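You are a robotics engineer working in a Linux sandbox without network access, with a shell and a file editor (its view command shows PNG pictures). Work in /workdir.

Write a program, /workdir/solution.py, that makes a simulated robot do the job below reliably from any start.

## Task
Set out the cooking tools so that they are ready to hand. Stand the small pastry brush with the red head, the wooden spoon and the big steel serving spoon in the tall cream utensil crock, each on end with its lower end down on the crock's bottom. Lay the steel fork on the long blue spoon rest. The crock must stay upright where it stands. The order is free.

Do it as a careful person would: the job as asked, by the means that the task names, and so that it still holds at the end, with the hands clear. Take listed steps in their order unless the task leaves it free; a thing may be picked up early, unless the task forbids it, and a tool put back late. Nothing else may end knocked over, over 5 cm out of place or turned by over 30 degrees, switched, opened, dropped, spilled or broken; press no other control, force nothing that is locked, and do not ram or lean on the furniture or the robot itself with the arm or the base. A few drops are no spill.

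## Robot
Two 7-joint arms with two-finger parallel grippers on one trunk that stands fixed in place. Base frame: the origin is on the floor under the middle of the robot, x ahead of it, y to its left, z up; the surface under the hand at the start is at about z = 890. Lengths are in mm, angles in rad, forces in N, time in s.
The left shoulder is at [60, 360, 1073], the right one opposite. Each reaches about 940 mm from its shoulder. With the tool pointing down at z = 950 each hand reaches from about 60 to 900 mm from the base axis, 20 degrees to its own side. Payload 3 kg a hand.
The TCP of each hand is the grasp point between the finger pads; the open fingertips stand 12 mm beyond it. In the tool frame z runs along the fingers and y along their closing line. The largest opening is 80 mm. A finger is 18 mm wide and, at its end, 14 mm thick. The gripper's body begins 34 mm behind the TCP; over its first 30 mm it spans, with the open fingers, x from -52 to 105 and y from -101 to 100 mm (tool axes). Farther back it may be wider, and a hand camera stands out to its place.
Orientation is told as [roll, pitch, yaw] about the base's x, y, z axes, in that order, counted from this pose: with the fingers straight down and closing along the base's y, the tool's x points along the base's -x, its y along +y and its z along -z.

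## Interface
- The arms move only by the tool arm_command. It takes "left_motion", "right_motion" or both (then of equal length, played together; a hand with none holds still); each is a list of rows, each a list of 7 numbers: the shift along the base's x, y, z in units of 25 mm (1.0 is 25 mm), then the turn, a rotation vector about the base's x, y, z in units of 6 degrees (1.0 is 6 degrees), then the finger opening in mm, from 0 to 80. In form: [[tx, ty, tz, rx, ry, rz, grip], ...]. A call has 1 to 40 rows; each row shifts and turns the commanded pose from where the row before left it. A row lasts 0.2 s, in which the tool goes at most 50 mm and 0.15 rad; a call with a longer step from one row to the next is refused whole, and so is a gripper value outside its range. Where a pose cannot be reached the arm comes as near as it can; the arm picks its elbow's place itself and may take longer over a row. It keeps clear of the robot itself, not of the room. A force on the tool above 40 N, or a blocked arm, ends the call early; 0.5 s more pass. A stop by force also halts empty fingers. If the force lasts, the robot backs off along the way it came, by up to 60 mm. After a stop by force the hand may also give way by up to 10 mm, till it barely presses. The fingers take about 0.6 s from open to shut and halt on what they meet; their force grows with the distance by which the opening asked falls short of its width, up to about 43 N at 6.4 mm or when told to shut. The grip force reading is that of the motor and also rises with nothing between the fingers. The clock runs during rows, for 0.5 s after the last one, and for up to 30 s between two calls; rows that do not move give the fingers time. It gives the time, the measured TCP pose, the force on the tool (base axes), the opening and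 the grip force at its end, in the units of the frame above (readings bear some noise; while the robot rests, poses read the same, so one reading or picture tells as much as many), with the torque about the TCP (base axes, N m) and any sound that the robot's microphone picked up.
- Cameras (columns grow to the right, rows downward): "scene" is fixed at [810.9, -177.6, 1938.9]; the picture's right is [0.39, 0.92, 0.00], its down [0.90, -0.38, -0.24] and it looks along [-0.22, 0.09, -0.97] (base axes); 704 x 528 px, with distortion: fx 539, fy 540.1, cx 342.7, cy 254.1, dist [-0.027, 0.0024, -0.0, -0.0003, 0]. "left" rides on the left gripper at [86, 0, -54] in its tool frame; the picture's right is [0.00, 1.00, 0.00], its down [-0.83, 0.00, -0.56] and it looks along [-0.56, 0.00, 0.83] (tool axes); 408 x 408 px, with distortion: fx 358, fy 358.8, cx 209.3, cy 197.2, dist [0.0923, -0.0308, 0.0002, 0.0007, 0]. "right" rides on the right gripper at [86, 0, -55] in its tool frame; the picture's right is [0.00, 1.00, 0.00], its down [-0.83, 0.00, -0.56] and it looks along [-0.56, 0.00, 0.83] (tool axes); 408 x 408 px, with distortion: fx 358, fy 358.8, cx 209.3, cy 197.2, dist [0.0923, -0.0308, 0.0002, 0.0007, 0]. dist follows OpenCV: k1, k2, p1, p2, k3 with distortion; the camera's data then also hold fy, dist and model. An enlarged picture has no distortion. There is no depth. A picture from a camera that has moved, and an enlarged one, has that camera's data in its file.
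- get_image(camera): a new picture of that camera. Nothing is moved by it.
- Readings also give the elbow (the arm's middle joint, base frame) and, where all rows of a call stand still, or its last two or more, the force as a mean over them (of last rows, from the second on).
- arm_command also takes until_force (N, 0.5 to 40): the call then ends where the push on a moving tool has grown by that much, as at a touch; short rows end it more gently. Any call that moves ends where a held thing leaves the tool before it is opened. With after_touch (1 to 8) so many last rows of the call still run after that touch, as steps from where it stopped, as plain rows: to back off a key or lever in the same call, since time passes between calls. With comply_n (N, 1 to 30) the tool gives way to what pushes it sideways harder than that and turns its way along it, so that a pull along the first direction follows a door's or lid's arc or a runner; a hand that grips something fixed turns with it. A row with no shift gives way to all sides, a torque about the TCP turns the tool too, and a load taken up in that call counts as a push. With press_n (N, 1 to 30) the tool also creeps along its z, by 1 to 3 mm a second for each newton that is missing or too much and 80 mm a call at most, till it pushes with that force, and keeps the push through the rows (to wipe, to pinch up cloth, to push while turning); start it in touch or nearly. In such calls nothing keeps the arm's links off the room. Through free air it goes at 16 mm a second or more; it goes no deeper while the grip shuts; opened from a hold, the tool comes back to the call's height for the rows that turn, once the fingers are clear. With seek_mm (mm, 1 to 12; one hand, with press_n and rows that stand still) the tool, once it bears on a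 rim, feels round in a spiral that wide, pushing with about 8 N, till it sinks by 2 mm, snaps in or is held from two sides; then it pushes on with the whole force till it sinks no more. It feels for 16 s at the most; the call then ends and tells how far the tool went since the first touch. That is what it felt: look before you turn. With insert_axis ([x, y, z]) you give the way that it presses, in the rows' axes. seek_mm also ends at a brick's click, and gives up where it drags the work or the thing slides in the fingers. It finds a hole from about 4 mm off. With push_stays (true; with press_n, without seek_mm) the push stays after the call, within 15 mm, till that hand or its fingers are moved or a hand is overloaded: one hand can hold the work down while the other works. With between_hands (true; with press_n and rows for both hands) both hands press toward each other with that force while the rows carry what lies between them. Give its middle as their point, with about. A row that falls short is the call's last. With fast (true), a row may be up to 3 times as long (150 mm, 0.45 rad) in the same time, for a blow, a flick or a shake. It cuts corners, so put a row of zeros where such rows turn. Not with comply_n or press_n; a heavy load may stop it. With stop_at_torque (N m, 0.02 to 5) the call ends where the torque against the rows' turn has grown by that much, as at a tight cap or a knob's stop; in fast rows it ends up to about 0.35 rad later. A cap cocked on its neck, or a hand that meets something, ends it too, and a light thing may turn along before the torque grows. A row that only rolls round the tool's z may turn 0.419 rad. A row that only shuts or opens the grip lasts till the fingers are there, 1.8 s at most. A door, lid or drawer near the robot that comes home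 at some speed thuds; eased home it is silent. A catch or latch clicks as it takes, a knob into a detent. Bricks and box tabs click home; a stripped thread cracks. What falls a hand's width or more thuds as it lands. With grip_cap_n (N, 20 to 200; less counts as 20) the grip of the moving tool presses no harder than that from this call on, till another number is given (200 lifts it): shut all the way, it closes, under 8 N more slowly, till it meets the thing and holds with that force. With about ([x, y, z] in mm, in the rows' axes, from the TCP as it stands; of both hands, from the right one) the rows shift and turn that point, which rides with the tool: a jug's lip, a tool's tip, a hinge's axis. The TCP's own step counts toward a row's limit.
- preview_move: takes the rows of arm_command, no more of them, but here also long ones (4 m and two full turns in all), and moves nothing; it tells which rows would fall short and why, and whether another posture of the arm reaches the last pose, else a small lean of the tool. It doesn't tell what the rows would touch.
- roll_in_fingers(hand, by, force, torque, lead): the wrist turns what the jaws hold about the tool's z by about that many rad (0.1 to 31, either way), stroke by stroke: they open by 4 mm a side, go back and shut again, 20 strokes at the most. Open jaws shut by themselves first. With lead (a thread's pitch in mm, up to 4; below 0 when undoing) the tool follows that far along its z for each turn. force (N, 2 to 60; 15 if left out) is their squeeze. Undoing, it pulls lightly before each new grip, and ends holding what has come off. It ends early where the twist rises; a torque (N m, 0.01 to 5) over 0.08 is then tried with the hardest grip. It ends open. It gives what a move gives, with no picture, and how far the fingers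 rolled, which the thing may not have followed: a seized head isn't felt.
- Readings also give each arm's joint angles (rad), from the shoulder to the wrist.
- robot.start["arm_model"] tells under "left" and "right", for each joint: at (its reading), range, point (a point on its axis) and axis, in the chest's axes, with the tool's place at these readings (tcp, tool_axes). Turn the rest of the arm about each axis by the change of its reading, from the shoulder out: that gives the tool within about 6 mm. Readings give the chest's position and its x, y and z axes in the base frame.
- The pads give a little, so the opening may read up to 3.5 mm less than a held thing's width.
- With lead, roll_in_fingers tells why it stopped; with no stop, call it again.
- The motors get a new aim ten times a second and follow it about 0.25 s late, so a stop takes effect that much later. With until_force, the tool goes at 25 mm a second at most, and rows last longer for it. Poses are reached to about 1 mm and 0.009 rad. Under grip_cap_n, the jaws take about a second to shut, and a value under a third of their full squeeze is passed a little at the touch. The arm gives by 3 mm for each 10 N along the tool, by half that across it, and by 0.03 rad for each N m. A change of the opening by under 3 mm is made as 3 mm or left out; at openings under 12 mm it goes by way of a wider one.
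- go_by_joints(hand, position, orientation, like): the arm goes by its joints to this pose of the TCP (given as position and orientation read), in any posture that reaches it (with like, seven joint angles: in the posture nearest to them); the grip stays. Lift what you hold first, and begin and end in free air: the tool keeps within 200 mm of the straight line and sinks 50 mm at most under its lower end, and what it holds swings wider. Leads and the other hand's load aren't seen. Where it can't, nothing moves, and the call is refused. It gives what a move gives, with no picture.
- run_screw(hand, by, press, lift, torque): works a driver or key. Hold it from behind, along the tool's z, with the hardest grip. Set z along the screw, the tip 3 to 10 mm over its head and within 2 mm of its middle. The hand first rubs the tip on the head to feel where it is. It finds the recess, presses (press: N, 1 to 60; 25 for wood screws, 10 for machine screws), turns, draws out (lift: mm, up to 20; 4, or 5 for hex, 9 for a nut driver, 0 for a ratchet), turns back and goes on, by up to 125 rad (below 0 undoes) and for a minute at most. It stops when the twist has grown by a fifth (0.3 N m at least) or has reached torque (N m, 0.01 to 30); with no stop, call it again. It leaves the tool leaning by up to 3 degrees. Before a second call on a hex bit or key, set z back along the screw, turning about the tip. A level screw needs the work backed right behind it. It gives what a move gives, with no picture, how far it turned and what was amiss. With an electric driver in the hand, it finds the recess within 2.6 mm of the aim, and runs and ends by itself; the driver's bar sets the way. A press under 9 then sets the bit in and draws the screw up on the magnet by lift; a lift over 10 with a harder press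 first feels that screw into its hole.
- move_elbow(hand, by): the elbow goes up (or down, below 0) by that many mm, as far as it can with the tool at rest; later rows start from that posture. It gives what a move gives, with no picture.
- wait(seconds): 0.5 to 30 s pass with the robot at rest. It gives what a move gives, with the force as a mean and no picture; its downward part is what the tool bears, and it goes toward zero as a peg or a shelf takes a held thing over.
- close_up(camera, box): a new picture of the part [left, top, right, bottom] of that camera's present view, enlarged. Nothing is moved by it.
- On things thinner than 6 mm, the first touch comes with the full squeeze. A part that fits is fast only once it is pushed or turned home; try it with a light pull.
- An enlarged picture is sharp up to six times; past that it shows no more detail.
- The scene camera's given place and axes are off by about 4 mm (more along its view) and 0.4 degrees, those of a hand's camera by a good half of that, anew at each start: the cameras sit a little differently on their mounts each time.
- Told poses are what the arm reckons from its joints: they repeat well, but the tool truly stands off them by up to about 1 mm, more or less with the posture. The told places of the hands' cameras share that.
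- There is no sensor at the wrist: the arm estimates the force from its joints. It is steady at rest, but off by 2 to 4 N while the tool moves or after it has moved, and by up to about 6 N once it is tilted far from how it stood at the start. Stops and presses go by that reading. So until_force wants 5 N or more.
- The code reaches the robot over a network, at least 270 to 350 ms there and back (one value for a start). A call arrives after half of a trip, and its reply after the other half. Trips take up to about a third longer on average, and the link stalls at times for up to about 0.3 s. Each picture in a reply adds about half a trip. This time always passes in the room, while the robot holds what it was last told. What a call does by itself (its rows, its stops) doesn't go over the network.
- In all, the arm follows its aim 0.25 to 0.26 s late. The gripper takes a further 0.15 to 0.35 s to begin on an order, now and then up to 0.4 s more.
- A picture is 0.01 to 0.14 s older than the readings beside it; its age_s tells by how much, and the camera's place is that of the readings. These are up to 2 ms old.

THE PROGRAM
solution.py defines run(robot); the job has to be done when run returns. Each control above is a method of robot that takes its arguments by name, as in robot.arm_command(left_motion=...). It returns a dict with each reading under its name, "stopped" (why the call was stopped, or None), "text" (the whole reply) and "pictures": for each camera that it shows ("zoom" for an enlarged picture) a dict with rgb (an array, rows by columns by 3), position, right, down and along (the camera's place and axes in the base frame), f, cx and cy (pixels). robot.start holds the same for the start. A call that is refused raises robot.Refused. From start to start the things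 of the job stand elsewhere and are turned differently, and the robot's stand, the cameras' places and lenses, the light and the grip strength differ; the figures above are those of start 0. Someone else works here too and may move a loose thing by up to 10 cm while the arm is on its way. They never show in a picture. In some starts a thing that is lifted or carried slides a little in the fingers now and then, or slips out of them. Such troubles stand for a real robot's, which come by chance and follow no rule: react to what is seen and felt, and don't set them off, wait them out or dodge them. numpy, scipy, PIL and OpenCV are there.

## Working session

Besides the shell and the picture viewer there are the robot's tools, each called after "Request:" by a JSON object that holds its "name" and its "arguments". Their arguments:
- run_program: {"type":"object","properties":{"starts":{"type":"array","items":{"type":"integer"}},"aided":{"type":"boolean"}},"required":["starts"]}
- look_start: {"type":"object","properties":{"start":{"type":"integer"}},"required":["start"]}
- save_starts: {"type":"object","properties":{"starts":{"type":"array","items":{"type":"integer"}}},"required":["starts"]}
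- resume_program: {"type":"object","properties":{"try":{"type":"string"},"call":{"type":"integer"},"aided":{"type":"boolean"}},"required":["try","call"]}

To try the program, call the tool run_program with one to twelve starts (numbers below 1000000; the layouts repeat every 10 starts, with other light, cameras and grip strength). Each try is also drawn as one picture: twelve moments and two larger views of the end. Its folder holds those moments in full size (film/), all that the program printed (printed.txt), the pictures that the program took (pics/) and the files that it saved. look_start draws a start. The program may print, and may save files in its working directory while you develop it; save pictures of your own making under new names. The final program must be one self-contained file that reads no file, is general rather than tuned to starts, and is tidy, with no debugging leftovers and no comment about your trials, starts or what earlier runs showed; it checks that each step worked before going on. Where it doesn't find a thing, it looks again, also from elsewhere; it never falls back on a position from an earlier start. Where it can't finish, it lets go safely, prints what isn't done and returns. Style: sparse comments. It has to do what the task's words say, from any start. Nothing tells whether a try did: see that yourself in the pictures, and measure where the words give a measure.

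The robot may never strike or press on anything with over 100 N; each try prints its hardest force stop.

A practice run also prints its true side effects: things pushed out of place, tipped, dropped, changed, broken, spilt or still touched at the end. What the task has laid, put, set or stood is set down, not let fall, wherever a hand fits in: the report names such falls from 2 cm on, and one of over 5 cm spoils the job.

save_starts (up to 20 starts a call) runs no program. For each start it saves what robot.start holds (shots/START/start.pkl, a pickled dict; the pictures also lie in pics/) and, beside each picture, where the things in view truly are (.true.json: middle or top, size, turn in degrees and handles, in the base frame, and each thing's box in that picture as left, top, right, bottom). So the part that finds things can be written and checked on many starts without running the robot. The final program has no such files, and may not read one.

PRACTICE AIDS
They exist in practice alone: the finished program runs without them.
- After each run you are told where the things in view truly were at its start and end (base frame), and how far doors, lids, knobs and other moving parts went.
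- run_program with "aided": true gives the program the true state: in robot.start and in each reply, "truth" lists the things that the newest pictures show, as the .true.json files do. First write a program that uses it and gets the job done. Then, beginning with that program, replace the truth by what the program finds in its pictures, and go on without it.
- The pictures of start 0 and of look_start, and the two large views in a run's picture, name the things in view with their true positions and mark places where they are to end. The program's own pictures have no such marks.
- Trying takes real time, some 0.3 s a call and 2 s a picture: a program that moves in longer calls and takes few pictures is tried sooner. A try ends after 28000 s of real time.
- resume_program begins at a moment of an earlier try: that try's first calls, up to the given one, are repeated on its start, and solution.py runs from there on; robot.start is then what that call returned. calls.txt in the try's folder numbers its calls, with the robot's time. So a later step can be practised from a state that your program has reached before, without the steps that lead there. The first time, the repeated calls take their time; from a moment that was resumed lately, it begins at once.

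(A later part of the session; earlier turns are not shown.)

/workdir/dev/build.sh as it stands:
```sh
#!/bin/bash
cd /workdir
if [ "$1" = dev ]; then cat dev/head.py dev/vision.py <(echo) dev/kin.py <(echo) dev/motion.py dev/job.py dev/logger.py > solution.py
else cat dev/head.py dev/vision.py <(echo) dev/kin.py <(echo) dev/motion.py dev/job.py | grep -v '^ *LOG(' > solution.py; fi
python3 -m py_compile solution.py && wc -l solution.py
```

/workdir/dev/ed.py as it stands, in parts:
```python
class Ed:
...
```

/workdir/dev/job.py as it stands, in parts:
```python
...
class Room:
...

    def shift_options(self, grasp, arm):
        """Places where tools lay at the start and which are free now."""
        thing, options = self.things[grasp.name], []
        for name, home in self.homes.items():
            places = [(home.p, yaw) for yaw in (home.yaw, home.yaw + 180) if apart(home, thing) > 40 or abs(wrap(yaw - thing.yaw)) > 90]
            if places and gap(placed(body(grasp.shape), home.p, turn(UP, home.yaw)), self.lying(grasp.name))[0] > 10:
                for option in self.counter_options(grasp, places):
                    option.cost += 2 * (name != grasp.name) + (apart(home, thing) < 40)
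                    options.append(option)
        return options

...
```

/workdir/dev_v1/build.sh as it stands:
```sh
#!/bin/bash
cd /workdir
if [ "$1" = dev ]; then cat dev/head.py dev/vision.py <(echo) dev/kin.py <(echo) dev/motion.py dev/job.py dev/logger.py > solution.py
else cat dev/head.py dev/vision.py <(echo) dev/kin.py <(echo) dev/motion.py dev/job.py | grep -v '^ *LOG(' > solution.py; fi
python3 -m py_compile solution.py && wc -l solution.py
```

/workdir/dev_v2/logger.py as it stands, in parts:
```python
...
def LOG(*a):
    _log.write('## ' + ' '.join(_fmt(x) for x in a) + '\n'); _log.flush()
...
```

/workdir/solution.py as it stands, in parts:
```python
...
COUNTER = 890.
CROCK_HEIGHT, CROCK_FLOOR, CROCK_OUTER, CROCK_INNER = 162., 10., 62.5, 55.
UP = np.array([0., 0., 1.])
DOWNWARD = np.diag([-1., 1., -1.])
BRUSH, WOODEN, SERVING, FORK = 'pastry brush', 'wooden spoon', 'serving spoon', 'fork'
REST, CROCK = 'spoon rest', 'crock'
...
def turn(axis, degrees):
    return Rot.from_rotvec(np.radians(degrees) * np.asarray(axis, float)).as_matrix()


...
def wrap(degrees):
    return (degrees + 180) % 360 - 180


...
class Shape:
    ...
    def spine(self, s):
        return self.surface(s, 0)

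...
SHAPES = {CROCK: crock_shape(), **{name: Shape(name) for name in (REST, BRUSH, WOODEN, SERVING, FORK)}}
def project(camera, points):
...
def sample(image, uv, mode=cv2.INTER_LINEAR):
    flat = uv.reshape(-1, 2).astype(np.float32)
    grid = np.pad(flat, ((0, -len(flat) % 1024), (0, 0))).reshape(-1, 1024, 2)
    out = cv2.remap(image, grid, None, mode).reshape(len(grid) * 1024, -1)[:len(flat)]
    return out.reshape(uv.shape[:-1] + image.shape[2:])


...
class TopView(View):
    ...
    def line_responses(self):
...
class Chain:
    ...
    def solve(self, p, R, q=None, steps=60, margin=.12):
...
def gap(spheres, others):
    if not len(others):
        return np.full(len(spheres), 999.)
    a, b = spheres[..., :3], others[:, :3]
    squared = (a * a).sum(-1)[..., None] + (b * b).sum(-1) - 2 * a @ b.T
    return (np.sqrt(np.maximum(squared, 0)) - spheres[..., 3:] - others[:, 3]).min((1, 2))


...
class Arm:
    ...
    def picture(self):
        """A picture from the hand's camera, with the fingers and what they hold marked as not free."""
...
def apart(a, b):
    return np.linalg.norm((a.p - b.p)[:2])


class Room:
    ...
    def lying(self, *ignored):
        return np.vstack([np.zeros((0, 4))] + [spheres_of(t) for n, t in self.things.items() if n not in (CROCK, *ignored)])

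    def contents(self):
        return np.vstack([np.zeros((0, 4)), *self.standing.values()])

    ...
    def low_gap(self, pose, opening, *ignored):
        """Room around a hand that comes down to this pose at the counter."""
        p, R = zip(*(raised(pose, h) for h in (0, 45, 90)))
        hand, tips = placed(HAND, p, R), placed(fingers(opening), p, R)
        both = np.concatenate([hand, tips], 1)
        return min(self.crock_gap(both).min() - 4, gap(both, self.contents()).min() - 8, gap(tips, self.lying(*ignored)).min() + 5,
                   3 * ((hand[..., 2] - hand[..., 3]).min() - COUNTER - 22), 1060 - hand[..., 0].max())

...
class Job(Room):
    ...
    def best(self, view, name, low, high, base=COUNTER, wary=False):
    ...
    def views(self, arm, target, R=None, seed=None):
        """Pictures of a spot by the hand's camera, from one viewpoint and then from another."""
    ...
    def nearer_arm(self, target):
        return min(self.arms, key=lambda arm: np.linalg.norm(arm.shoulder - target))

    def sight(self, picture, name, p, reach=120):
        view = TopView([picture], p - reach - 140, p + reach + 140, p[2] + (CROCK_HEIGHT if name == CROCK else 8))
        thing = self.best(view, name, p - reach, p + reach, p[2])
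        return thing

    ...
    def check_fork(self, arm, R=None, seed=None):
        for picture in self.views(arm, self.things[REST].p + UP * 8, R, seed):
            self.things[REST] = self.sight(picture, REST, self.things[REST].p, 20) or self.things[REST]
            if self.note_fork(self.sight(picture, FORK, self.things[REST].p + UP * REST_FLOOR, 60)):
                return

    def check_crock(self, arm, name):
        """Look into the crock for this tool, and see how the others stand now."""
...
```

```bash
cd /workdir && sed -n 860,1210p solution.py
```

```text
            self.travel(arm, arm.rest_posture)

    def check_hold(self, arm):
        if arm.grasp and not arm.holds():
            arm.grasp = None
            raise Setback('it slipped out of the fingers')

    # Looking

    def scene_view(self, low, high, *heights):
        camera = self.robot.start['pictures']['scene']
        points = grid(np.arange(low[0], high[0] + 1, 20), np.arange(low[1], high[1] + 1, 20), heights)
        full = np.array(camera['rgb'].shape[1::-1])
        uv = np.clip(project(camera, points), 0, full)
        size = full / max(1, np.linalg.norm(camera['position'] - points.mean(0)) / camera['f'] / TopView.SCALE / 1.06)
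        first, last = uv.min(0), uv.max(0)
        count = np.ceil((last - first - 8) / (size - 8)).astype(int)
        starts = [np.linspace(a, b - s, n) if n > 1 else [(a + b - s) / 2] for a, b, s, n in zip(first, last, size, count)]
        tiles = []
        for corner in np.clip(grid(*starts), 0, full - size):
            if ((uv >= corner) & (uv <= corner + size)).all(1).sum() > 8:
                box = [int(v) for v in (*corner, *(corner + size))]
                tile = self.robot.close_up(camera='scene', box=box)['pictures']['zoom']
                tiles.append({**tile, 'position': tile['position'] - self.scene_error})
        return TopView(tiles, low - 140, high + 180, heights[0])

    def best(self, view, name, low, high, base=COUNTER, wary=False):
        shapes = [SHAPES[name]] + [Shape(name, *roll) for roll in ROLLS.get(name, ()) if name in self.handled]
        taken = self.lying(name, REST)
        for thing in sorted((t for shape in shapes for t in view.find(shape, base, low, high)), key=lambda t: -t.score):
            if thing.score < SURE[name]:
                return None
            if wary and thing.score < CERTAIN and (name in self.done or self.doubted(thing)):
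                continue
            if name in (CROCK, REST) or np.median(gap(spheres_of(thing)[:, None] * [1, 1, 1, 0], taken)) > 2:
                return thing

    def doubted(self, thing):
        return any(other.shape.name == thing.shape.name and apart(other, thing) < 20 for other in self.unconfirmed)

    def note_fork(self, fork):
        """Keep a sighting of the fork that lies over the rest; it is done if it lies along the middle."""
        if fork is None:
            return False
        rest = self.things[REST]
        along, across, _ = (fork.p - rest.p) @ turn(UP, rest.yaw)
        if abs(across) > rest.shape.half_width(rest.shape.length / 2 + along) - 4:
            return False
        self.things[FORK] = fork
        self.done.discard(FORK)
        if abs(along) < 25 and abs(across) < 14 and abs(np.sin(np.radians(fork.yaw - rest.yaw))) < .25:
            self.done.add(FORK)
        return True

    def survey(self):
        """Find everything with the scene camera; a tool that is seen lying about is not done."""
        self.park(*self.arms)
        view = self.scene_view(*AREA, COUNTER + 8, COUNTER + CROCK_HEIGHT)
        for name in ORDER:
            self.things.pop(name, None)
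        for name in SHAPES:
            if name == FORK and name in self.handled:
                rest = self.things[REST].p
                if self.note_fork(self.best(view, name, rest - 60, rest + 60, COUNTER + REST_FLOOR)):
                    continue
            thing, known = self.best(view, name, *AREA, wary=True), self.things.get(name)
            if thing and not (known and apart(thing, known) < 20):
                self.things[name] = thing
                self.done.discard(name)

    def seen_from_above(self, name):
        p = self.things[name].p
        return self.best(self.scene_view(p - 110, p + 110, COUNTER + CROCK_HEIGHT), name, p - 110, p + 110)

    def views(self, arm, target, R=None, seed=None):
        """Pictures of a spot by the hand's camera, from one viewpoint and then from another."""
        self.park(self.other(arm))
        R = turn(UP, heading(target - arm.shoulder)) @ DOWNWARD if R is None else R
        postures = self.viewpoints(arm, target, R, arm.rest_posture if seed is None else seed)
        for _ in range(2):
            if len(postures):
                self.travel(arm, postures[0])
                yield arm.picture()
                postures = postures[np.linalg.norm(postures - postures[0], axis=1) > .25]

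    def nearer_arm(self, target):
        return min(self.arms, key=lambda arm: np.linalg.norm(arm.shoulder - target))

    def sight(self, picture, name, p, reach=120):
        view = TopView([picture], p - reach - 140, p + reach + 140, p[2] + (CROCK_HEIGHT if name == CROCK else 8))
        thing = self.best(view, name, p - reach, p + reach, p[2])
        return thing

    def locate(self, arm, name, R=None, seed=None):
        """Measure a thing's place with the hand's camera, or trust the scene camera if that shows it there once more."""
        known = self.things[name]
        for picture in self.views(arm, known.p + UP * (CROCK_HEIGHT if name == CROCK else 8), R, seed):
            thing = self.sight(picture, name, known.p)
            if thing:
                self.things[name] = thing
                return thing
        if name in ORDER and self.doubted(known):
            return known
        self.unconfirmed.append(known)
        raise Setback(f'the {name} is not where it was')

    def search(self, name):
        """Go over the counter with the hands' cameras for a thing that the scene camera does not show."""
        spots = grid((470, 660, 850), (-220, 0, 220, 440), [COUNTER])
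        for spot in spots[np.argsort(np.abs(spots[:, 1]), kind='stable')]:
            for picture in self.views(self.nearer_arm(spot), spot + UP * CROCK_HEIGHT * (name == CROCK)):
                thing = self.sight(picture, name, spot, 220)
                if thing:
                    self.things[name] = thing
                    return
                break
        self.lost.add(name)
        raise Setback(f'the {name} is nowhere to be seen')

    def fix_goal(self, name):
        """Measure the crock or the rest from close by; the crock also tells how far the scene camera is off."""
        if name not in self.things:
            return self.search(name)
        rough = self.things[name].p
        error = rough - self.locate(self.nearer_arm(rough), name).p
        if name == CROCK and np.linalg.norm(error) < 25:
            self.scene_error += error
            for other in set(self.things) - {CROCK}:
                self.things[other].p -= error

    def check_fork(self, arm, R=None, seed=None):
        for picture in self.views(arm, self.things[REST].p + UP * 8, R, seed):
            self.things[REST] = self.sight(picture, REST, self.things[REST].p, 20) or self.things[REST]
            if self.note_fork(self.sight(picture, FORK, self.things[REST].p + UP * REST_FLOOR, 60)):
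                return

    def check_crock(self, arm, name):
        """Look into the crock for this tool, and see how the others stand now."""
        crock = self.things[CROCK].p
        facing = np.clip(heading(crock - arm.shoulder), -15, 15)
        R = turn(UP, facing) @ turn([0, 1, 0], -2) @ DOWNWARD
        for picture in self.views(arm, crock + UP * CROCK_HEIGHT, R, arm.joints()):
            self.things[CROCK] = self.sight(picture, CROCK, crock, 40) or self.things[CROCK]
            view = View(picture, picture['rgb'], picture['free'] > 0)
            for tool in {name, *self.standing}:
                end, ahead, side = self.placings.get(tool, (0, level(0), SLOTS[tool]))
                fit, sure = view.standing(tool, end, self.things[CROCK].p, ahead, side), SURE_STANDING[tool]
                if fit.score < sure:
                    fits = [view.standing(tool, end, self.things[CROCK].p, level(a), 0) for a in range(0, 360, 60)]
                    fit, sure = max(fits, key=lambda f: f.score), SURE_STANDING_ELSEWHERE[tool]
                if fit.score > sure:
                    self.standing[tool] = placed(body(SHAPES[tool]), fit.p, fit.R)[0]
                    self.done.add(tool)
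            if name in self.done:
                return

    def still_there(self, arm, name, lengthwise=()):
        """The thing as the hand's camera sees it from just above, unless it has been moved."""
        thing = self.things[name]
        view = TopView([arm.picture()], thing.p - 220, thing.p + 220, thing.p[2] + 8)
        near, *others = (view.refine(thing.shape, thing.p + d * level(thing.yaw), thing.yaw) for d in (0, *lengthwise))
        if near.fit > .38 and all(other.fit < near.fit + .03 for other in others):
            return near

    # Working

    def approach(self, name):
        arm = None
        for _ in range(3):
            pick, put = self.plan(name, arm)
            if pick.arm is arm:
                break
            arm = pick.arm
            self.locate(arm, name, pick.poses[0][1], pick.posture)
        return pick, put

    def pick_up(self, pick):
        arm, grasp, thing = pick.arm, pick.grasp, self.things[pick.grasp.name]
        self.travel(arm, pick.posture)
        arm.opening = pick.opening
        try:
            if not arm.glide(raised(pick.poses[0], 35), step=5, touch=7):
                raise Setback('the hand met something')
            near = self.still_there(arm, grasp.name, [k * d for k in (-1, 1) for d in range(24, 110, 16)])
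            if not near:
                raise Setback('it has been moved')
            along = level(near.yaw)
            pose = holding(grasp, near.p + along * ((thing.p - near.p) @ along), turn(UP, near.yaw))
            if not (arm.glide(raised(pose, 14), step=4, touch=6) and arm.glide(pose, step=2, touch=6)):
                base = arm.pose()[0][2] - grasp.lowest
                if base > thing.p[2] + 22:
                    raise Setback('the fingers met something')
                arm.shift(UP * (base + grasp.p[2] + .5 - arm.aim[0][2]))
            arm.grip(0)
            if not max(1.5, grasp.width - 4.5) < arm.width() < grasp.width + 3:
                arm.grip(max(pick.opening, min(80, arm.width() + 8)))
                self.unconfirmed.append(thing)
                raise Setback('the fingers missed it')
            arm.grasp, arm.origin = grasp, pick
            self.handled.add(grasp.name)
            del self.things[grasp.name]
            self.standing.pop(grasp.name, None)
        finally:
            arm.glide(raised(arm.aim, 20), pick.poses[1], step=15)
        self.check_hold(arm)

    def set_down(self, arm, place):
        if arm.glide(raised(place.poses[0], 15), step=5, touch=6):
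            arm.glide(raised(place.poses[0], .5), step=2, touch=5)
        arm.grasp = None
        arm.grip(max(13, arm.width() + 8))
        arm.glide(raised(arm.aim, 12), place.poses[1], step=12)
        arm.grip(80)

    def lay_on_rest(self, arm, put):
        for leeway in (6, 9, 14):
            self.travel(arm, put.posture)
            arm.glide(raised(put.poses[0], 35), step=5, touch=6)
            rest, near = self.things[REST], self.still_there(arm, REST)
            if arm.holds() and near and abs((near.p - rest.p) @ level(rest.yaw + 90)) + abs(wrap(near.yaw - rest.yaw)) < leeway:
                self.set_down(arm, put)
                self.check_fork(arm, put.poses[0][1], put.posture)
                return
            arm.glide(put.poses[1], step=15)
            self.check_hold(arm)
            self.things[REST] = near or self.locate(arm, REST, put.poses[0][1], put.posture)
            options = self.feasible(arm, self.rest_options(put.grasp))
            if not options:
                break
            put = options[0]
        raise Setback('no way onto the rest')

    def insert(self, arm, put, slack):
        """Lower the held tool till it stands on the crock's bottom; if it does not get there, draw it out again."""
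        bottom, above, entry = put.poses
        self.travel(arm, put.posture)
        pivot = pivot_in_hand(arm.picture(), *arm.pose(), put.grasp)
        if not PIVOT_RANGE[put.grasp.name][0] < pivot < PIVOT_RANGE[put.grasp.name][1]:
            raise Setback('it has swung in the fingers')
        if arm.glide(above, step=5, touch=6) or arm.holds() and arm.shift(UP * 10) and arm.glide(above, step=4, touch=5):
            arm.glide(raised(bottom, -16), step=2.5, touch=5)
        height = arm.pose()[0][2] - bottom[0][2]
        if not arm.holds():
            return True
        if -14 < height < slack:
            crock = self.seen_from_above(CROCK)
            if crock is None or apart(crock, self.things[CROCK]) < 20:
                arm.shift(UP)
                return True
        arm.glide(entry, step=12)
        self.check_hold(arm)
        if height <= -14:
            raise Setback('it does not reach the bottom')
        return False

    def stand_in_crock(self, arm, put):
        grasp, blocked = put.grasp, []
        crock = self.seen_from_above(CROCK)
        unsure = crock is None or apart(crock, self.things[CROCK]) > 8
        while unsure or not self.insert(arm, put, 14 + 5 * len(blocked)):
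            if not unsure:
                blocked.append(put.side)
            self.locate(arm, CROCK, seed=put.posture)
            options = [o for o in self.feasible(arm, self.crock_options(grasp, arm)) if o.side not in blocked]
            if not options:
                raise Setback('no way into the crock')
            put, unsure = options[0], False
        arm.grasp = None
        arm.grip(grasp.width + 16)
        p, R = arm.aim
        over_rim = COUNTER + CROCK_HEIGHT + 8 - placed(fingers(80), p, R)[..., 2].min()
        arm.glide((p - put.ahead * 14 + UP * 2, R), (p - put.ahead * 28 + UP * max(4, over_rim), R), step=10)
        arm.grip(80)
        arm.glide((p - put.ahead * 110 + UP * 60, R), step=15)
        self.placings[grasp.name] = grasp.end, put.ahead, put.side
        foot = put.poses[0][0] + put.poses[0][1] @ grasp.R.T @ (grasp.foot - grasp.p)
        R = frame(UP + put.ahead * .6, -put.ahead) @ frame(grasp.point - grasp.foot, UP).T
        self.standing[grasp.name] = placed(body(grasp.shape), foot - R @ grasp.foot, R)[0]
        self.check_crock(arm, grasp.name)

    def move(self, name):
        goal = REST if name == FORK else CROCK
        if goal not in self.things:
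            self.search(goal)
        if name not in self.things and name in self.handled:
            arm = self.nearer_arm(self.things[goal].p)
            self.check_fork(arm) if name == FORK else self.check_crock(arm, name)
            if name in self.done:
                return
        if name not in self.things:
            self.search(name)
        pick, put = self.approach(name)
        self.failures.append((pick.arm, pick.grasp.key))
        self.pick_up(pick)
        if put.goal is None:
            self.travel(pick.arm, put.posture)
            self.set_down(pick.arm, put)
        else:
            (self.lay_on_rest if name == FORK else self.stand_in_crock)(pick.arm, put)

    def let_go(self):
        """Put back what a hand still holds."""
        for arm in self.arms:
            if arm.holds():
                try:
                    self.travel(arm, arm.origin.posture)
                except Setback:
                    if arm.holds():
                        arm.glide(raised(arm.aim, 60), raised(arm.origin.poses[1], 120), arm.origin.poses[1], touch=10)
            if arm.holds():
                self.set_down(arm, arm.origin)
            arm.grasp = None
            if arm.opening < 80:
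                arm.grip(80)

    def attempt(self, step, *arguments):
        try:
            step(*arguments)
        except (Setback, self.robot.Refused) as setback:
            print(*arguments, f'- {setback}' if arguments else setback)

    def work(self):
        self.attempt(self.survey)
        for arm in self.arms:
            arm.calibrate()
        for name in (CROCK, REST):
            self.attempt(self.fix_goal, name)
        self.homes = {name: self.things[name] for name in ORDER if name in self.things}
        for tries in (4, 3):
            for name, _ in product(ORDER, range(tries)):
                if name not in self.done and not self.lost & {name, REST if name == FORK else CROCK}:
                    self.attempt(self.move, name)
                    if name not in self.done:
                        self.attempt(self.let_go)
                        self.attempt(self.survey)
            self.attempt(self.survey)
            if self.done >= set(ORDER):
                break
        return [name for name in ORDER if name not in self.done]


def run(robot):
    left = Job(robot).work()
    if left:
        print('Not done:', ', '.join(left))
```

```bash
cd /workdir && cp -r dev dev_v4 && cat dev/ed.py && (python3 -m pyflakes solution.py 2>&1 | head) ; awk 'length>128 {print FILENAME": "FNR": "length}' solution.py | wc -l; awk 'length>128 {print FNR": "$0}' solution.py; grep -n 'LOG(' dev/{head,vision,kin,motion,job}.py | cut -c1-170; cat dev/logger.py
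```

```text
class Ed:
    def __init__(s,f): s.f=f'/workdir/dev/{f}.py'; s.s=open(s.f).read()
    def __call__(s,a,b,n=1):
        assert s.s.count(a)==n,(a,s.s.count(a)); s.s=s.s.replace(a,b); open(s.f,'w').write(s.s)
python3.13: No module named pyflakes
16
20:     WOODEN: [(0, 1.4, 6), (1.5, 4.6, 6), (6, 6.4, 6), (120, 5.9, 6), (160, 5.5, 6.5), (188, 5.5, 7), (195.5, 6, 8), (200, 11, 9),
24:               (160, 3.95, 19), (173, 3.8, 20), (184, 4.8, 19.5), (189, 6.5, 19), (193, 15, 18.5), (202, 22.5, 18), (212, 27.2, 18),
242:             rim = crock + UP * CROCK_HEIGHT + np.sqrt(np.maximum(CROCK_INNER ** 2 - rim_side ** 2, 0)) * ahead + rim_side * aside
258:         fits = grid((-45, -30, -15), side * .6 + np.arange(-28, 29, 4), side + np.arange(-30, 31, 2), np.radians(range(-90, 91, 30)))
303:         left, right = (sample(self.tone, project(self.camera, p + (shape.spine(s) + np.outer(k * (shape.half_width(s) + 5), [0, 1, 0])) @ R.T))
331:                 image, zoom = (self.colours[kind], 1) if kind in self.colours else (self.line_responses()[kind], self.SCALE / 1.25)
440:                 dq = (Jf.transpose(0, 2, 1) @ np.linalg.solve(Jf @ Jf.transpose(0, 2, 1) + .002 * np.eye(6), rest[..., None]))[..., 0] + pull * free
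493:         self.rest_posture = self.chain.solve(self.shoulder + [280, 290 * self.sign, 150], turn(UP, 45 * self.sign) @ DOWNWARD)[0][0]
510:         centres = [shoulder + (elbow - shoulder) * k for k in (0, .5, 1)] + [elbow + (wrist - elbow) * k for k in (.25, .5, .75)]
683:         return min(self.crock_gap(both).min() - 4, gap(both, self.contents()).min() - 8, gap(tips, self.lying(*ignored)).min() + 5,
757:                     options.append(SimpleNamespace(grasp=grasp, goal=None, p=p, poses=[pose, aloft], opening=grasp.width + spare,
769:                 cost = reverse / 60 + abs(skew) / 7 + abs(along) / 6 + abs(roll + 20 * grasp.shape.sin) / 14 + max(0, 18 - room) / 12
792:                 cost = (abs(azimuth) / 30 + abs(azimuth - heading(floor - arm.shoulder)) / 60 + (22 - lean) / 12 + abs(side - slot) / 12
794:                 options.append(SimpleNamespace(grasp=grasp, goal=CROCK, poses=poses, ahead=ahead, side=side, lean=lean, cost=cost))
804:             places = [(home.p, yaw) for yaw in (home.yaw, home.yaw + 180) if apart(home, thing) > 40 or abs(wrap(yaw - thing.yaw)) > 90]
827:                         plans.append((cost + .3 * self.failures.count((arm, pick.grasp.key)) ** 2 - (arm is present), pick, put))
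dev/motion.py:122:        LOG('camera shift', self.side, self.camera_shift)
dev/job.py:321:        LOG('on rest', along, across, wrap(fork.yaw - rest.yaw), fork.score)
dev/job.py:342:            LOG('survey', name, thing and (thing.p, thing.yaw, thing.score))
dev/job.py:368:        LOG('sight', name, thing and (thing.p - p, thing.yaw, thing.score, thing.shape is not SHAPES[name]))
dev/job.py:426:                    LOG('all round', tool, fit.score)
dev/job.py:429:                LOG('standing', tool, fit.score, fit.p)
dev/job.py:441:        LOG('near', name, (near.p - thing.p) @ turn(UP, thing.yaw), wrap(near.yaw - thing.yaw), near.fit, max([0] + [o.fit for o in others]))
dev/job.py:455:        LOG('plan', name, arm.side, *pick.grasp.key[1:], pick.cost, put.cost, put.goal)
dev/job.py:472:                LOG('touch', base)
dev/job.py:477:            LOG('width', arm.width(), grasp.width)
dev/job.py:486:            LOG(arm.picture() and 'pic')
dev/job.py:494:        LOG('laid', arm.pose()[0][2] - place.poses[0][0][2])
dev/job.py:523:        LOG('put', put.ahead, put.side, put.lean, put.cost, 'pivot', pivot)
dev/job.py:529:        LOG('stood', height)
dev/job.py:534:            LOG('crock', crock and (crock.p - self.things[CROCK].p, crock.score))
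dev/job.py:547:        LOG('crock', crock and (crock.p - self.things[CROCK].p, crock.score))
dev/job.py:610:            LOG('SETBACK', *arguments, setback)

import pickle as _pickle, time as _time
_log = open('log.txt', 'w')
def _fmt(a):
    if isinstance(a, (tuple, list)): return '(' + ' '.join(_fmt(x) for x in a) + ')'
    if isinstance(a, np.ndarray): return np.array2string(a, precision=2 if np.abs(a).max(initial=0) < 7 else 1, suppress_small=True, max_line_width=300).replace('\n', '')
    if isinstance(a, (float, np.floating)): return f'{a:.2f}'
    return str(a)
def LOG(*a):
    _log.write('## ' + ' '.join(_fmt(x) for x in a) + '\n'); _log.flush()
_NAMES = (BRUSH, WOODEN, SERVING, FORK, REST, 'utensil crock', 'crock')
class _Spy:
    def __init__(s, robot):
        s._r, s.start, s.Refused, s.n, s.state, s.known, s.pics = robot, robot.start, robot.Refused, 0, dict(robot.start), {}, []
    def __getattr__(s, name):
        def call(**k):
            s.n += 1
            try: r = getattr(s._r, name)(**k)
            except s.Refused as e:
                _log.write(f'{s.n} {name} REFUSED {e}\n'); raise
            s.state.update(r); line = f'{s.n} {name}'
            h = k.get('hand') or ('left' if 'left_motion' in k else 'right' if 'right_motion' in k else None)
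            if h and name != 'preview_move':
                line += f" {h[0]} t={r['clock']} p={r[h+'_position']} w={r[h+'_grip_width']} F={r[h+'_wrist_force']}"
                if 'like' in k: line += f" dq={np.abs(np.array(k['like'])-r[h+'_joint angles']).max():.2f}"
                extra = [l for l in r['text'].split('\n') if not l.startswith(('left_', 'right_', 'chest', 'clock', 'left joints', 'right joints', 'stops so'))]
                if extra or r['stopped']: line += ' !! ' + ' | '.join(extra).replace('the force on the tool changed by as much as was asked; the commanded pose now lies on the row', 'TOUCH#').split('#')[0][:170]
            elif name == 'preview_move': line += ' ' + r['text'][:150]
            else: line += ' ' + str(k.get('camera', ''))
            for t in r.get('truth', []):
                if t['name'] not in _NAMES: continue
                c = np.array(t.get('centre') or t['top']); key = (*c, t['yaw'])
                old = s.known.get(t['name']); s.known[t['name']] = key
                inhand = False
                for hh in ('left', 'right'):
                    p = np.array(s.state[hh + '_position']); R = Rot.from_euler('xyz', s.state[hh + '_orientation']).as_matrix() @ DOWNWARD
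                    if 'handles' in t and 1 < s.state[hh + '_grip_width'] < 45 and s.state[hh + '_gripper_force'] > 10 and np.linalg.norm(c - p) < 130 and hh == h and abs(((c - p) @ R)[1]) < 12:
                        line += f"\n      held {t['name']} c={_fmt((c-p)@R)} h={_fmt((t['handles'][0]-p)@R)} foot={t['foot_top_z'][0]}"; inhand = True
                if not inhand and old is not None and np.abs(np.subtract(old, key)).max() > 1.5:
                    line += f"\n      moved {t['name']} c={c.tolist()} yaw={t['yaw']} tilt={t.get('tilt')} z={t.get('foot_top_z')} h={t.get('handles')}"
            for cam, pic in r.get('pictures', {}).items():
                s.pics.append(dict(call=s.n, cam=cam, asked=k.get('camera'), pic={a: b for a, b in pic.items() if a != 'rgb'}, truth=r.get('truth'),
                                   state={a: b for a, b in s.state.items() if a.startswith(('left_', 'right_'))}))
                _pickle.dump(s.pics, open('pics.pkl', 'wb'))
            _log.write(line + '\n'); _log.flush()
            return r
        return call
_run = run
def run(robot):
    t = _time.time()
    _run(_Spy(robot))
    LOG('real time', _time.time() - t, 'cpu', _time.process_time())
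```

```bash
cd /workdir && cat > /tmp/e.py <<'EOF'
exec(open('/workdir/dev/ed.py').read())
h=Ed('head'); v=Ed('vision'); k=Ed('kin'); m=Ed('motion'); j=Ed('job')
import re
def where(a):
    for e in (h,v,k,m,j):
        if a in e.s: return e
    raise SystemExit('missing '+a)
def R(a,b): where(a)(a,b)
R("""(160, 5.5, 6.5), (188, 5.5, 7), (195.5, 6, 8), (200, 11, 9),
             (208, 17, 10),""","""(160, 5.5, 6.5), (188, 5.5, 7), (195.5, 6, 8),
             (200, 11, 9), (208, 17, 10),""")
R("""(193, 15, 18.5), (202, 22.5, 18), (212, 27.2, 18),
              (227, 29, 18),""","""(193, 15, 18.5), (202, 22.5, 18),
              (212, 27.2, 18), (227, 29, 18),""")
R("""    grid = np.pad(flat, ((0, -len(flat) % 1024), (0, 0))).reshape(-1, 1024, 2)
    out = cv2.remap(image, grid, None, mode).reshape(len(grid) * 1024, -1)[:len(flat)]
""","""    table = np.pad(flat, ((0, -len(flat) % 1024), (0, 0))).reshape(-1, 1024, 2)
    out = cv2.remap(image, table, None, cv2.INTER_LINEAR).reshape(len(table) * 1024, -1)[:len(flat)]
""")
R("def sample(image, uv, mode=cv2.INTER_LINEAR):","def sample(image, uv):")
R("""            rim = crock + UP * CROCK_HEIGHT + np.sqrt(np.maximum(CROCK_INNER ** 2 - rim_side ** 2, 0)) * ahead + rim_side * aside
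""","""            rim_ahead = np.sqrt(np.maximum(CROCK_INNER ** 2 - rim_side ** 2, 0))
            rim = crock + UP * CROCK_HEIGHT + rim_ahead * ahead + rim_side * aside
""")
R("""side + np.arange(-30, 31, 2), np.radians(range(-90, 91, 30)))
""","""side + np.arange(-30, 31, 2),
                    np.radians(range(-90, 91, 30)))
""")
R("""        left, right = (sample(self.tone, project(self.camera, p + (shape.spine(s) + np.outer(k * (shape.half_width(s) + 5), [0, 1, 0])) @ R.T))
                       for k in (-1, 1))
""","""        left, right = (sample(self.tone, project(self.camera, p + side @ R.T)) for side in shape.sides(s, 5))
""")
R("""    def half_width(self, s):
""","""    def sides(self, s, margin=0):
        return np.array([self.spine(s) + np.outer(k * (self.half_width(s) + margin), [0, 1, 0]) for k in (-1, 1)])

    def half_width(self, s):
""")
R("""    sides = shape.spine(s) - grasp.point + np.array([np.outer(k * shape.half_width(s), [0, 1, 0]) for k in (-1, 1)])
""","""    sides = shape.sides(s) - grasp.point
""")
R("""            shape = self.grasp.shape
            s = np.linspace(0, shape.length, 22)
            sides = np.stack([shape.spine(s) + np.outer(k * (shape.half_width(s) + 1.5), [0, 1, 0]) for k in (-1, 1)], 1)
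            parts += [(sides[i:i + 2].reshape(-1, 3) - self.grasp.p) @ self.grasp.R for i in range(len(s) - 1)]
""","""            sides = self.grasp.shape.sides(np.linspace(0, self.grasp.shape.length, 22), 1.5)
            parts += [(sides[:, i:i + 2].reshape(-1, 3) - self.grasp.p) @ self.grasp.R for i in range(21)]
""")
R("""                image, zoom = (self.colours[kind], 1) if kind in self.colours else (self.line_responses()[kind], self.SCALE / 1.25)
""","""                image, zoom = (self.colours[kind], 1) if kind in self.colours else (self.line_responses()[kind], self.SHRINK)
""")
R("""fx=self.SCALE / 1.25, fy=self.SCALE / 1.25,""","""fx=self.SHRINK, fy=self.SHRINK,""")
R("""    BINS, SCALE = 16, .8
""","""    BINS, SCALE, SHRINK = 16, .8, .64
""")
R("""                dq = (Jf.transpose(0, 2, 1) @ np.linalg.solve(Jf @ Jf.transpose(0, 2, 1) + .002 * np.eye(6), rest[..., None]))[..., 0] + pull * free
""","""                damped = np.linalg.solve(Jf @ Jf.transpose(0, 2, 1) + .002 * np.eye(6), rest[..., None])
                dq = (Jf.transpose(0, 2, 1) @ damped)[..., 0] + pull * free
""")
R("""        self.rest_posture = self.chain.solve(self.shoulder + [280, 290 * self.sign, 150], turn(UP, 45 * self.sign) @ DOWNWARD)[0][0]
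""","""        self.rest_posture = self.chain.solve(self.shoulder + [280, 290 * sign, 150], turn(UP, 45 * sign) @ DOWNWARD)[0][0]
""")
R("        self.sign = 1 if side == 'left' else -1\n","        sign = 1 if side == 'left' else -1\n")
R("""for k in (0, .5, 1)] + [elbow + (wrist - elbow) * k for k in (.25, .5, .75)]
""","""for k in (0, .5, 1)]
        centres += [elbow + (wrist - elbow) * k for k in (.25, .5, .75)]
""")
R("""gap(both, self.contents()).min() - 8, gap(tips, self.lying(*ignored)).min() + 5,
                   3 * ((hand[..., 2] - hand[..., 3]).min() - COUNTER - 22), 1060 - hand[..., 0].max())
""","""gap(both, self.contents()).min() - 8, 1060 - hand[..., 0].max(),
                   gap(tips, self.lying(*ignored)).min() + 5, 3 * ((hand[..., 2] - hand[..., 3]).min() - COUNTER - 22))
""")
R("""            for spare in (10,) if on_rest else (22, 11):
                room = self.low_gap(pose, grasp.width + spare, grasp.name, *[REST] * int(on_rest))
                if room >= 6:
                    options.append(SimpleNamespace(grasp=grasp, goal=None, p=p, poses=[pose, aloft], opening=grasp.width + spare,
                                                   cost=grasp.cost + max(0, 18 - room) / 12 + (spare < 22)))
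""","""            for spare in (10,) if on_rest else (22, 11):
                opening = grasp.width + spare
                room = self.low_gap(pose, opening, grasp.name, *[REST] * int(on_rest))
                if room >= 6:
                    cost = grasp.cost + max(0, 18 - room) / 12 + (spare < 22)
                    options.append(SimpleNamespace(grasp=grasp, goal=None, p=p, poses=[pose, aloft], opening=opening, cost=cost))
""")
R("""                cost = reverse / 60 + abs(skew) / 7 + abs(along) / 6 + abs(roll + 20 * grasp.shape.sin) / 14 + max(0, 18 - room) / 12
""","""                cost = (reverse / 60 + abs(skew) / 7 + abs(along) / 6 + abs(roll + 20 * grasp.shape.sin) / 14
                        + max(0, 18 - room) / 12)
""")
R("""(22 - lean) / 12 + abs(side - slot) / 12
                        + max(0, 12 - room) / 6""","""(22 - lean) / 12
                        + abs(side - slot) / 12 + max(0, 12 - room) / 6""")
R("side=side, lean=lean, cost=cost))","side=side, cost=cost))")
R("put.side, put.lean, put.cost,","put.side, put.cost,")
R("""            places = [(home.p, yaw) for yaw in (home.yaw, home.yaw + 180) if apart(home, thing) > 40 or abs(wrap(yaw - thing.yaw)) > 90]
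""","""            places = [(home.p, yaw) for yaw in (home.yaw, home.yaw + 180)
                      if apart(home, thing) > 40 or abs(wrap(yaw - thing.yaw)) > 90]
""")
R("""                        plans.append((cost + .3 * self.failures.count((arm, pick.grasp.key)) ** 2 - (arm is present), pick, put))
""","""                        cost += .3 * self.tried.count((arm, pick.grasp.key)) ** 2 - (arm is present)
                        plans.append((cost, pick, put))
""")
R("self.things, self.standing, self.homes, self.failures = {}, {}, {}, []","self.things, self.standing, self.homes, self.tried = {}, {}, {}, []")
R("self.failures.append(","self.tried.append(")
R("""            self.check_fork(arm) if name == FORK else self.check_crock(arm, name)
""","""            if name == FORK:
                self.check_fork(arm)
            else:
                self.check_crock(arm, name)
""")
R("""            for picture in self.views(self.nearer_arm(spot), spot + UP * CROCK_HEIGHT * (name == CROCK)):
                thing = self.sight(picture, name, spot, 220)
                if thing:
                    self.things[name] = thing
                    return
                break
""","""            picture = next(self.views(self.nearer_arm(spot), spot + UP * CROCK_HEIGHT * (name == CROCK)), None)
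            thing = picture and self.sight(picture, name, spot, 220)
            if thing:
                self.things[name] = thing
                return
""")
R("""        thing = self.best(view, name, p - reach, p + reach, p[2])
        LOG('sight', name, thing and (thing.p - p, thing.yaw, thing.score, thing.shape is not SHAPES[name]))
        return thing
""","""        LOG('sight', name, (thing := self.best(view, name, p - reach, p + reach, p[2])) and (thing.p - p, thing.yaw, thing.score, thing.shape is not SHAPES[name]))
        return self.best(view, name, p - reach, p + reach, p[2])
""")
R("            LOG(arm.picture() and 'pic')\n","")
R("""class Chain:
    \"\"\"Kinematics of one arm, for many postures at once.\"\"\"
""","""
class Chain:
    \"\"\"Kinematics of one arm, for many postures at once.\"\"\"

""")
EOF
python3 /tmp/e.py && dev/build.sh && grep -n 'self.sign\|\.sign\b\|\.lean\|INTER_NEAREST\|sample(.*cv2' solution.py; awk 'length>129 {print FNR": "$0}' solution.py; python3 - <<'EOF'
import ast,collections
src=open('/workdir/solution.py').read(); t=ast.parse(src)
names=collections.Counter(n.id for n in ast.walk(t) if isinstance(n,ast.Name) and isinstance(n.ctx,ast.Load))
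attrs=collections.Counter(n.attr for n in ast.walk(t) if isinstance(n,ast.Attribute) and isinstance(n.ctx,ast.Load))
for n in ast.walk(t):
    if isinstance(n,(ast.FunctionDef,ast.ClassDef)) and not names[n.name] and not attrs[n.name] and not n.name.startswith('__'): print('unused def',n.name)
    if isinstance(n,ast.Attribute) and isinstance(n.ctx,ast.Store) and not attrs[n.attr]: print('unused attr',n.attr)
    if isinstance(n,ast.Call) and getattr(n.func,'id','')=='SimpleNamespace':
        for k in n.keywords:
            if k.arg and not attrs[k.arg]: print('unused field',k.arg)
for n in t.body:
    if isinstance(n,ast.Assign):
        for x in ast.walk(n.targets[0]):
            if isinstance(x,ast.Name) and not names[x.id]: print('unused global',x.id)
for f in ast.walk(t):
    if isinstance(f,ast.FunctionDef):
        ld={n.id for n in ast.walk(f) if isinstance(n,ast.Name) and isinstance(n.ctx,ast.Load)}
        st={n.id for n in ast.walk(f) if isinstance(n,ast.Name) and isinstance(n.ctx,ast.Store)}|{a.arg for a in f.args.args}
        for x in st-ld-{'_','self'}: print('unused local',f.name,x)
EOF
grep -n -B3 -A3 'class Chain' solution.py
```

```text
1215 solution.py
178:    s = grasp.s + np.sign(grasp.end - grasp.s) * np.arange(0, abs(grasp.end - grasp.s), 3.)
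286:            inside = cv2.remap(cv2.erode(free, np.ones((3, 3)), borderValue=0), uv, None, cv2.INTER_NEAREST) > 0
unused local shift_options arm
387-        return [self.refine(shape, np.array([x, y, base]), yaw) for x, y, yaw in self.candidates(shape, base, low, high)]
388-
389-
390:class Chain:
391-    """Kinematics of one arm, for many postures at once."""
392-
393-    def __init__(self, model, start):
```

```bash
cd /workdir && sed -i 's/def shift_options(self, grasp, arm):/def shift_options(self, grasp, _arm):/' dev/job.py && dev/build.sh && grep -c 'LOG\|truth' solution.py; md5sum solution.py
```

```text
1215 solution.py
0
ccef28e906e624b9a7ffe9b05ef3d640  solution.py
```

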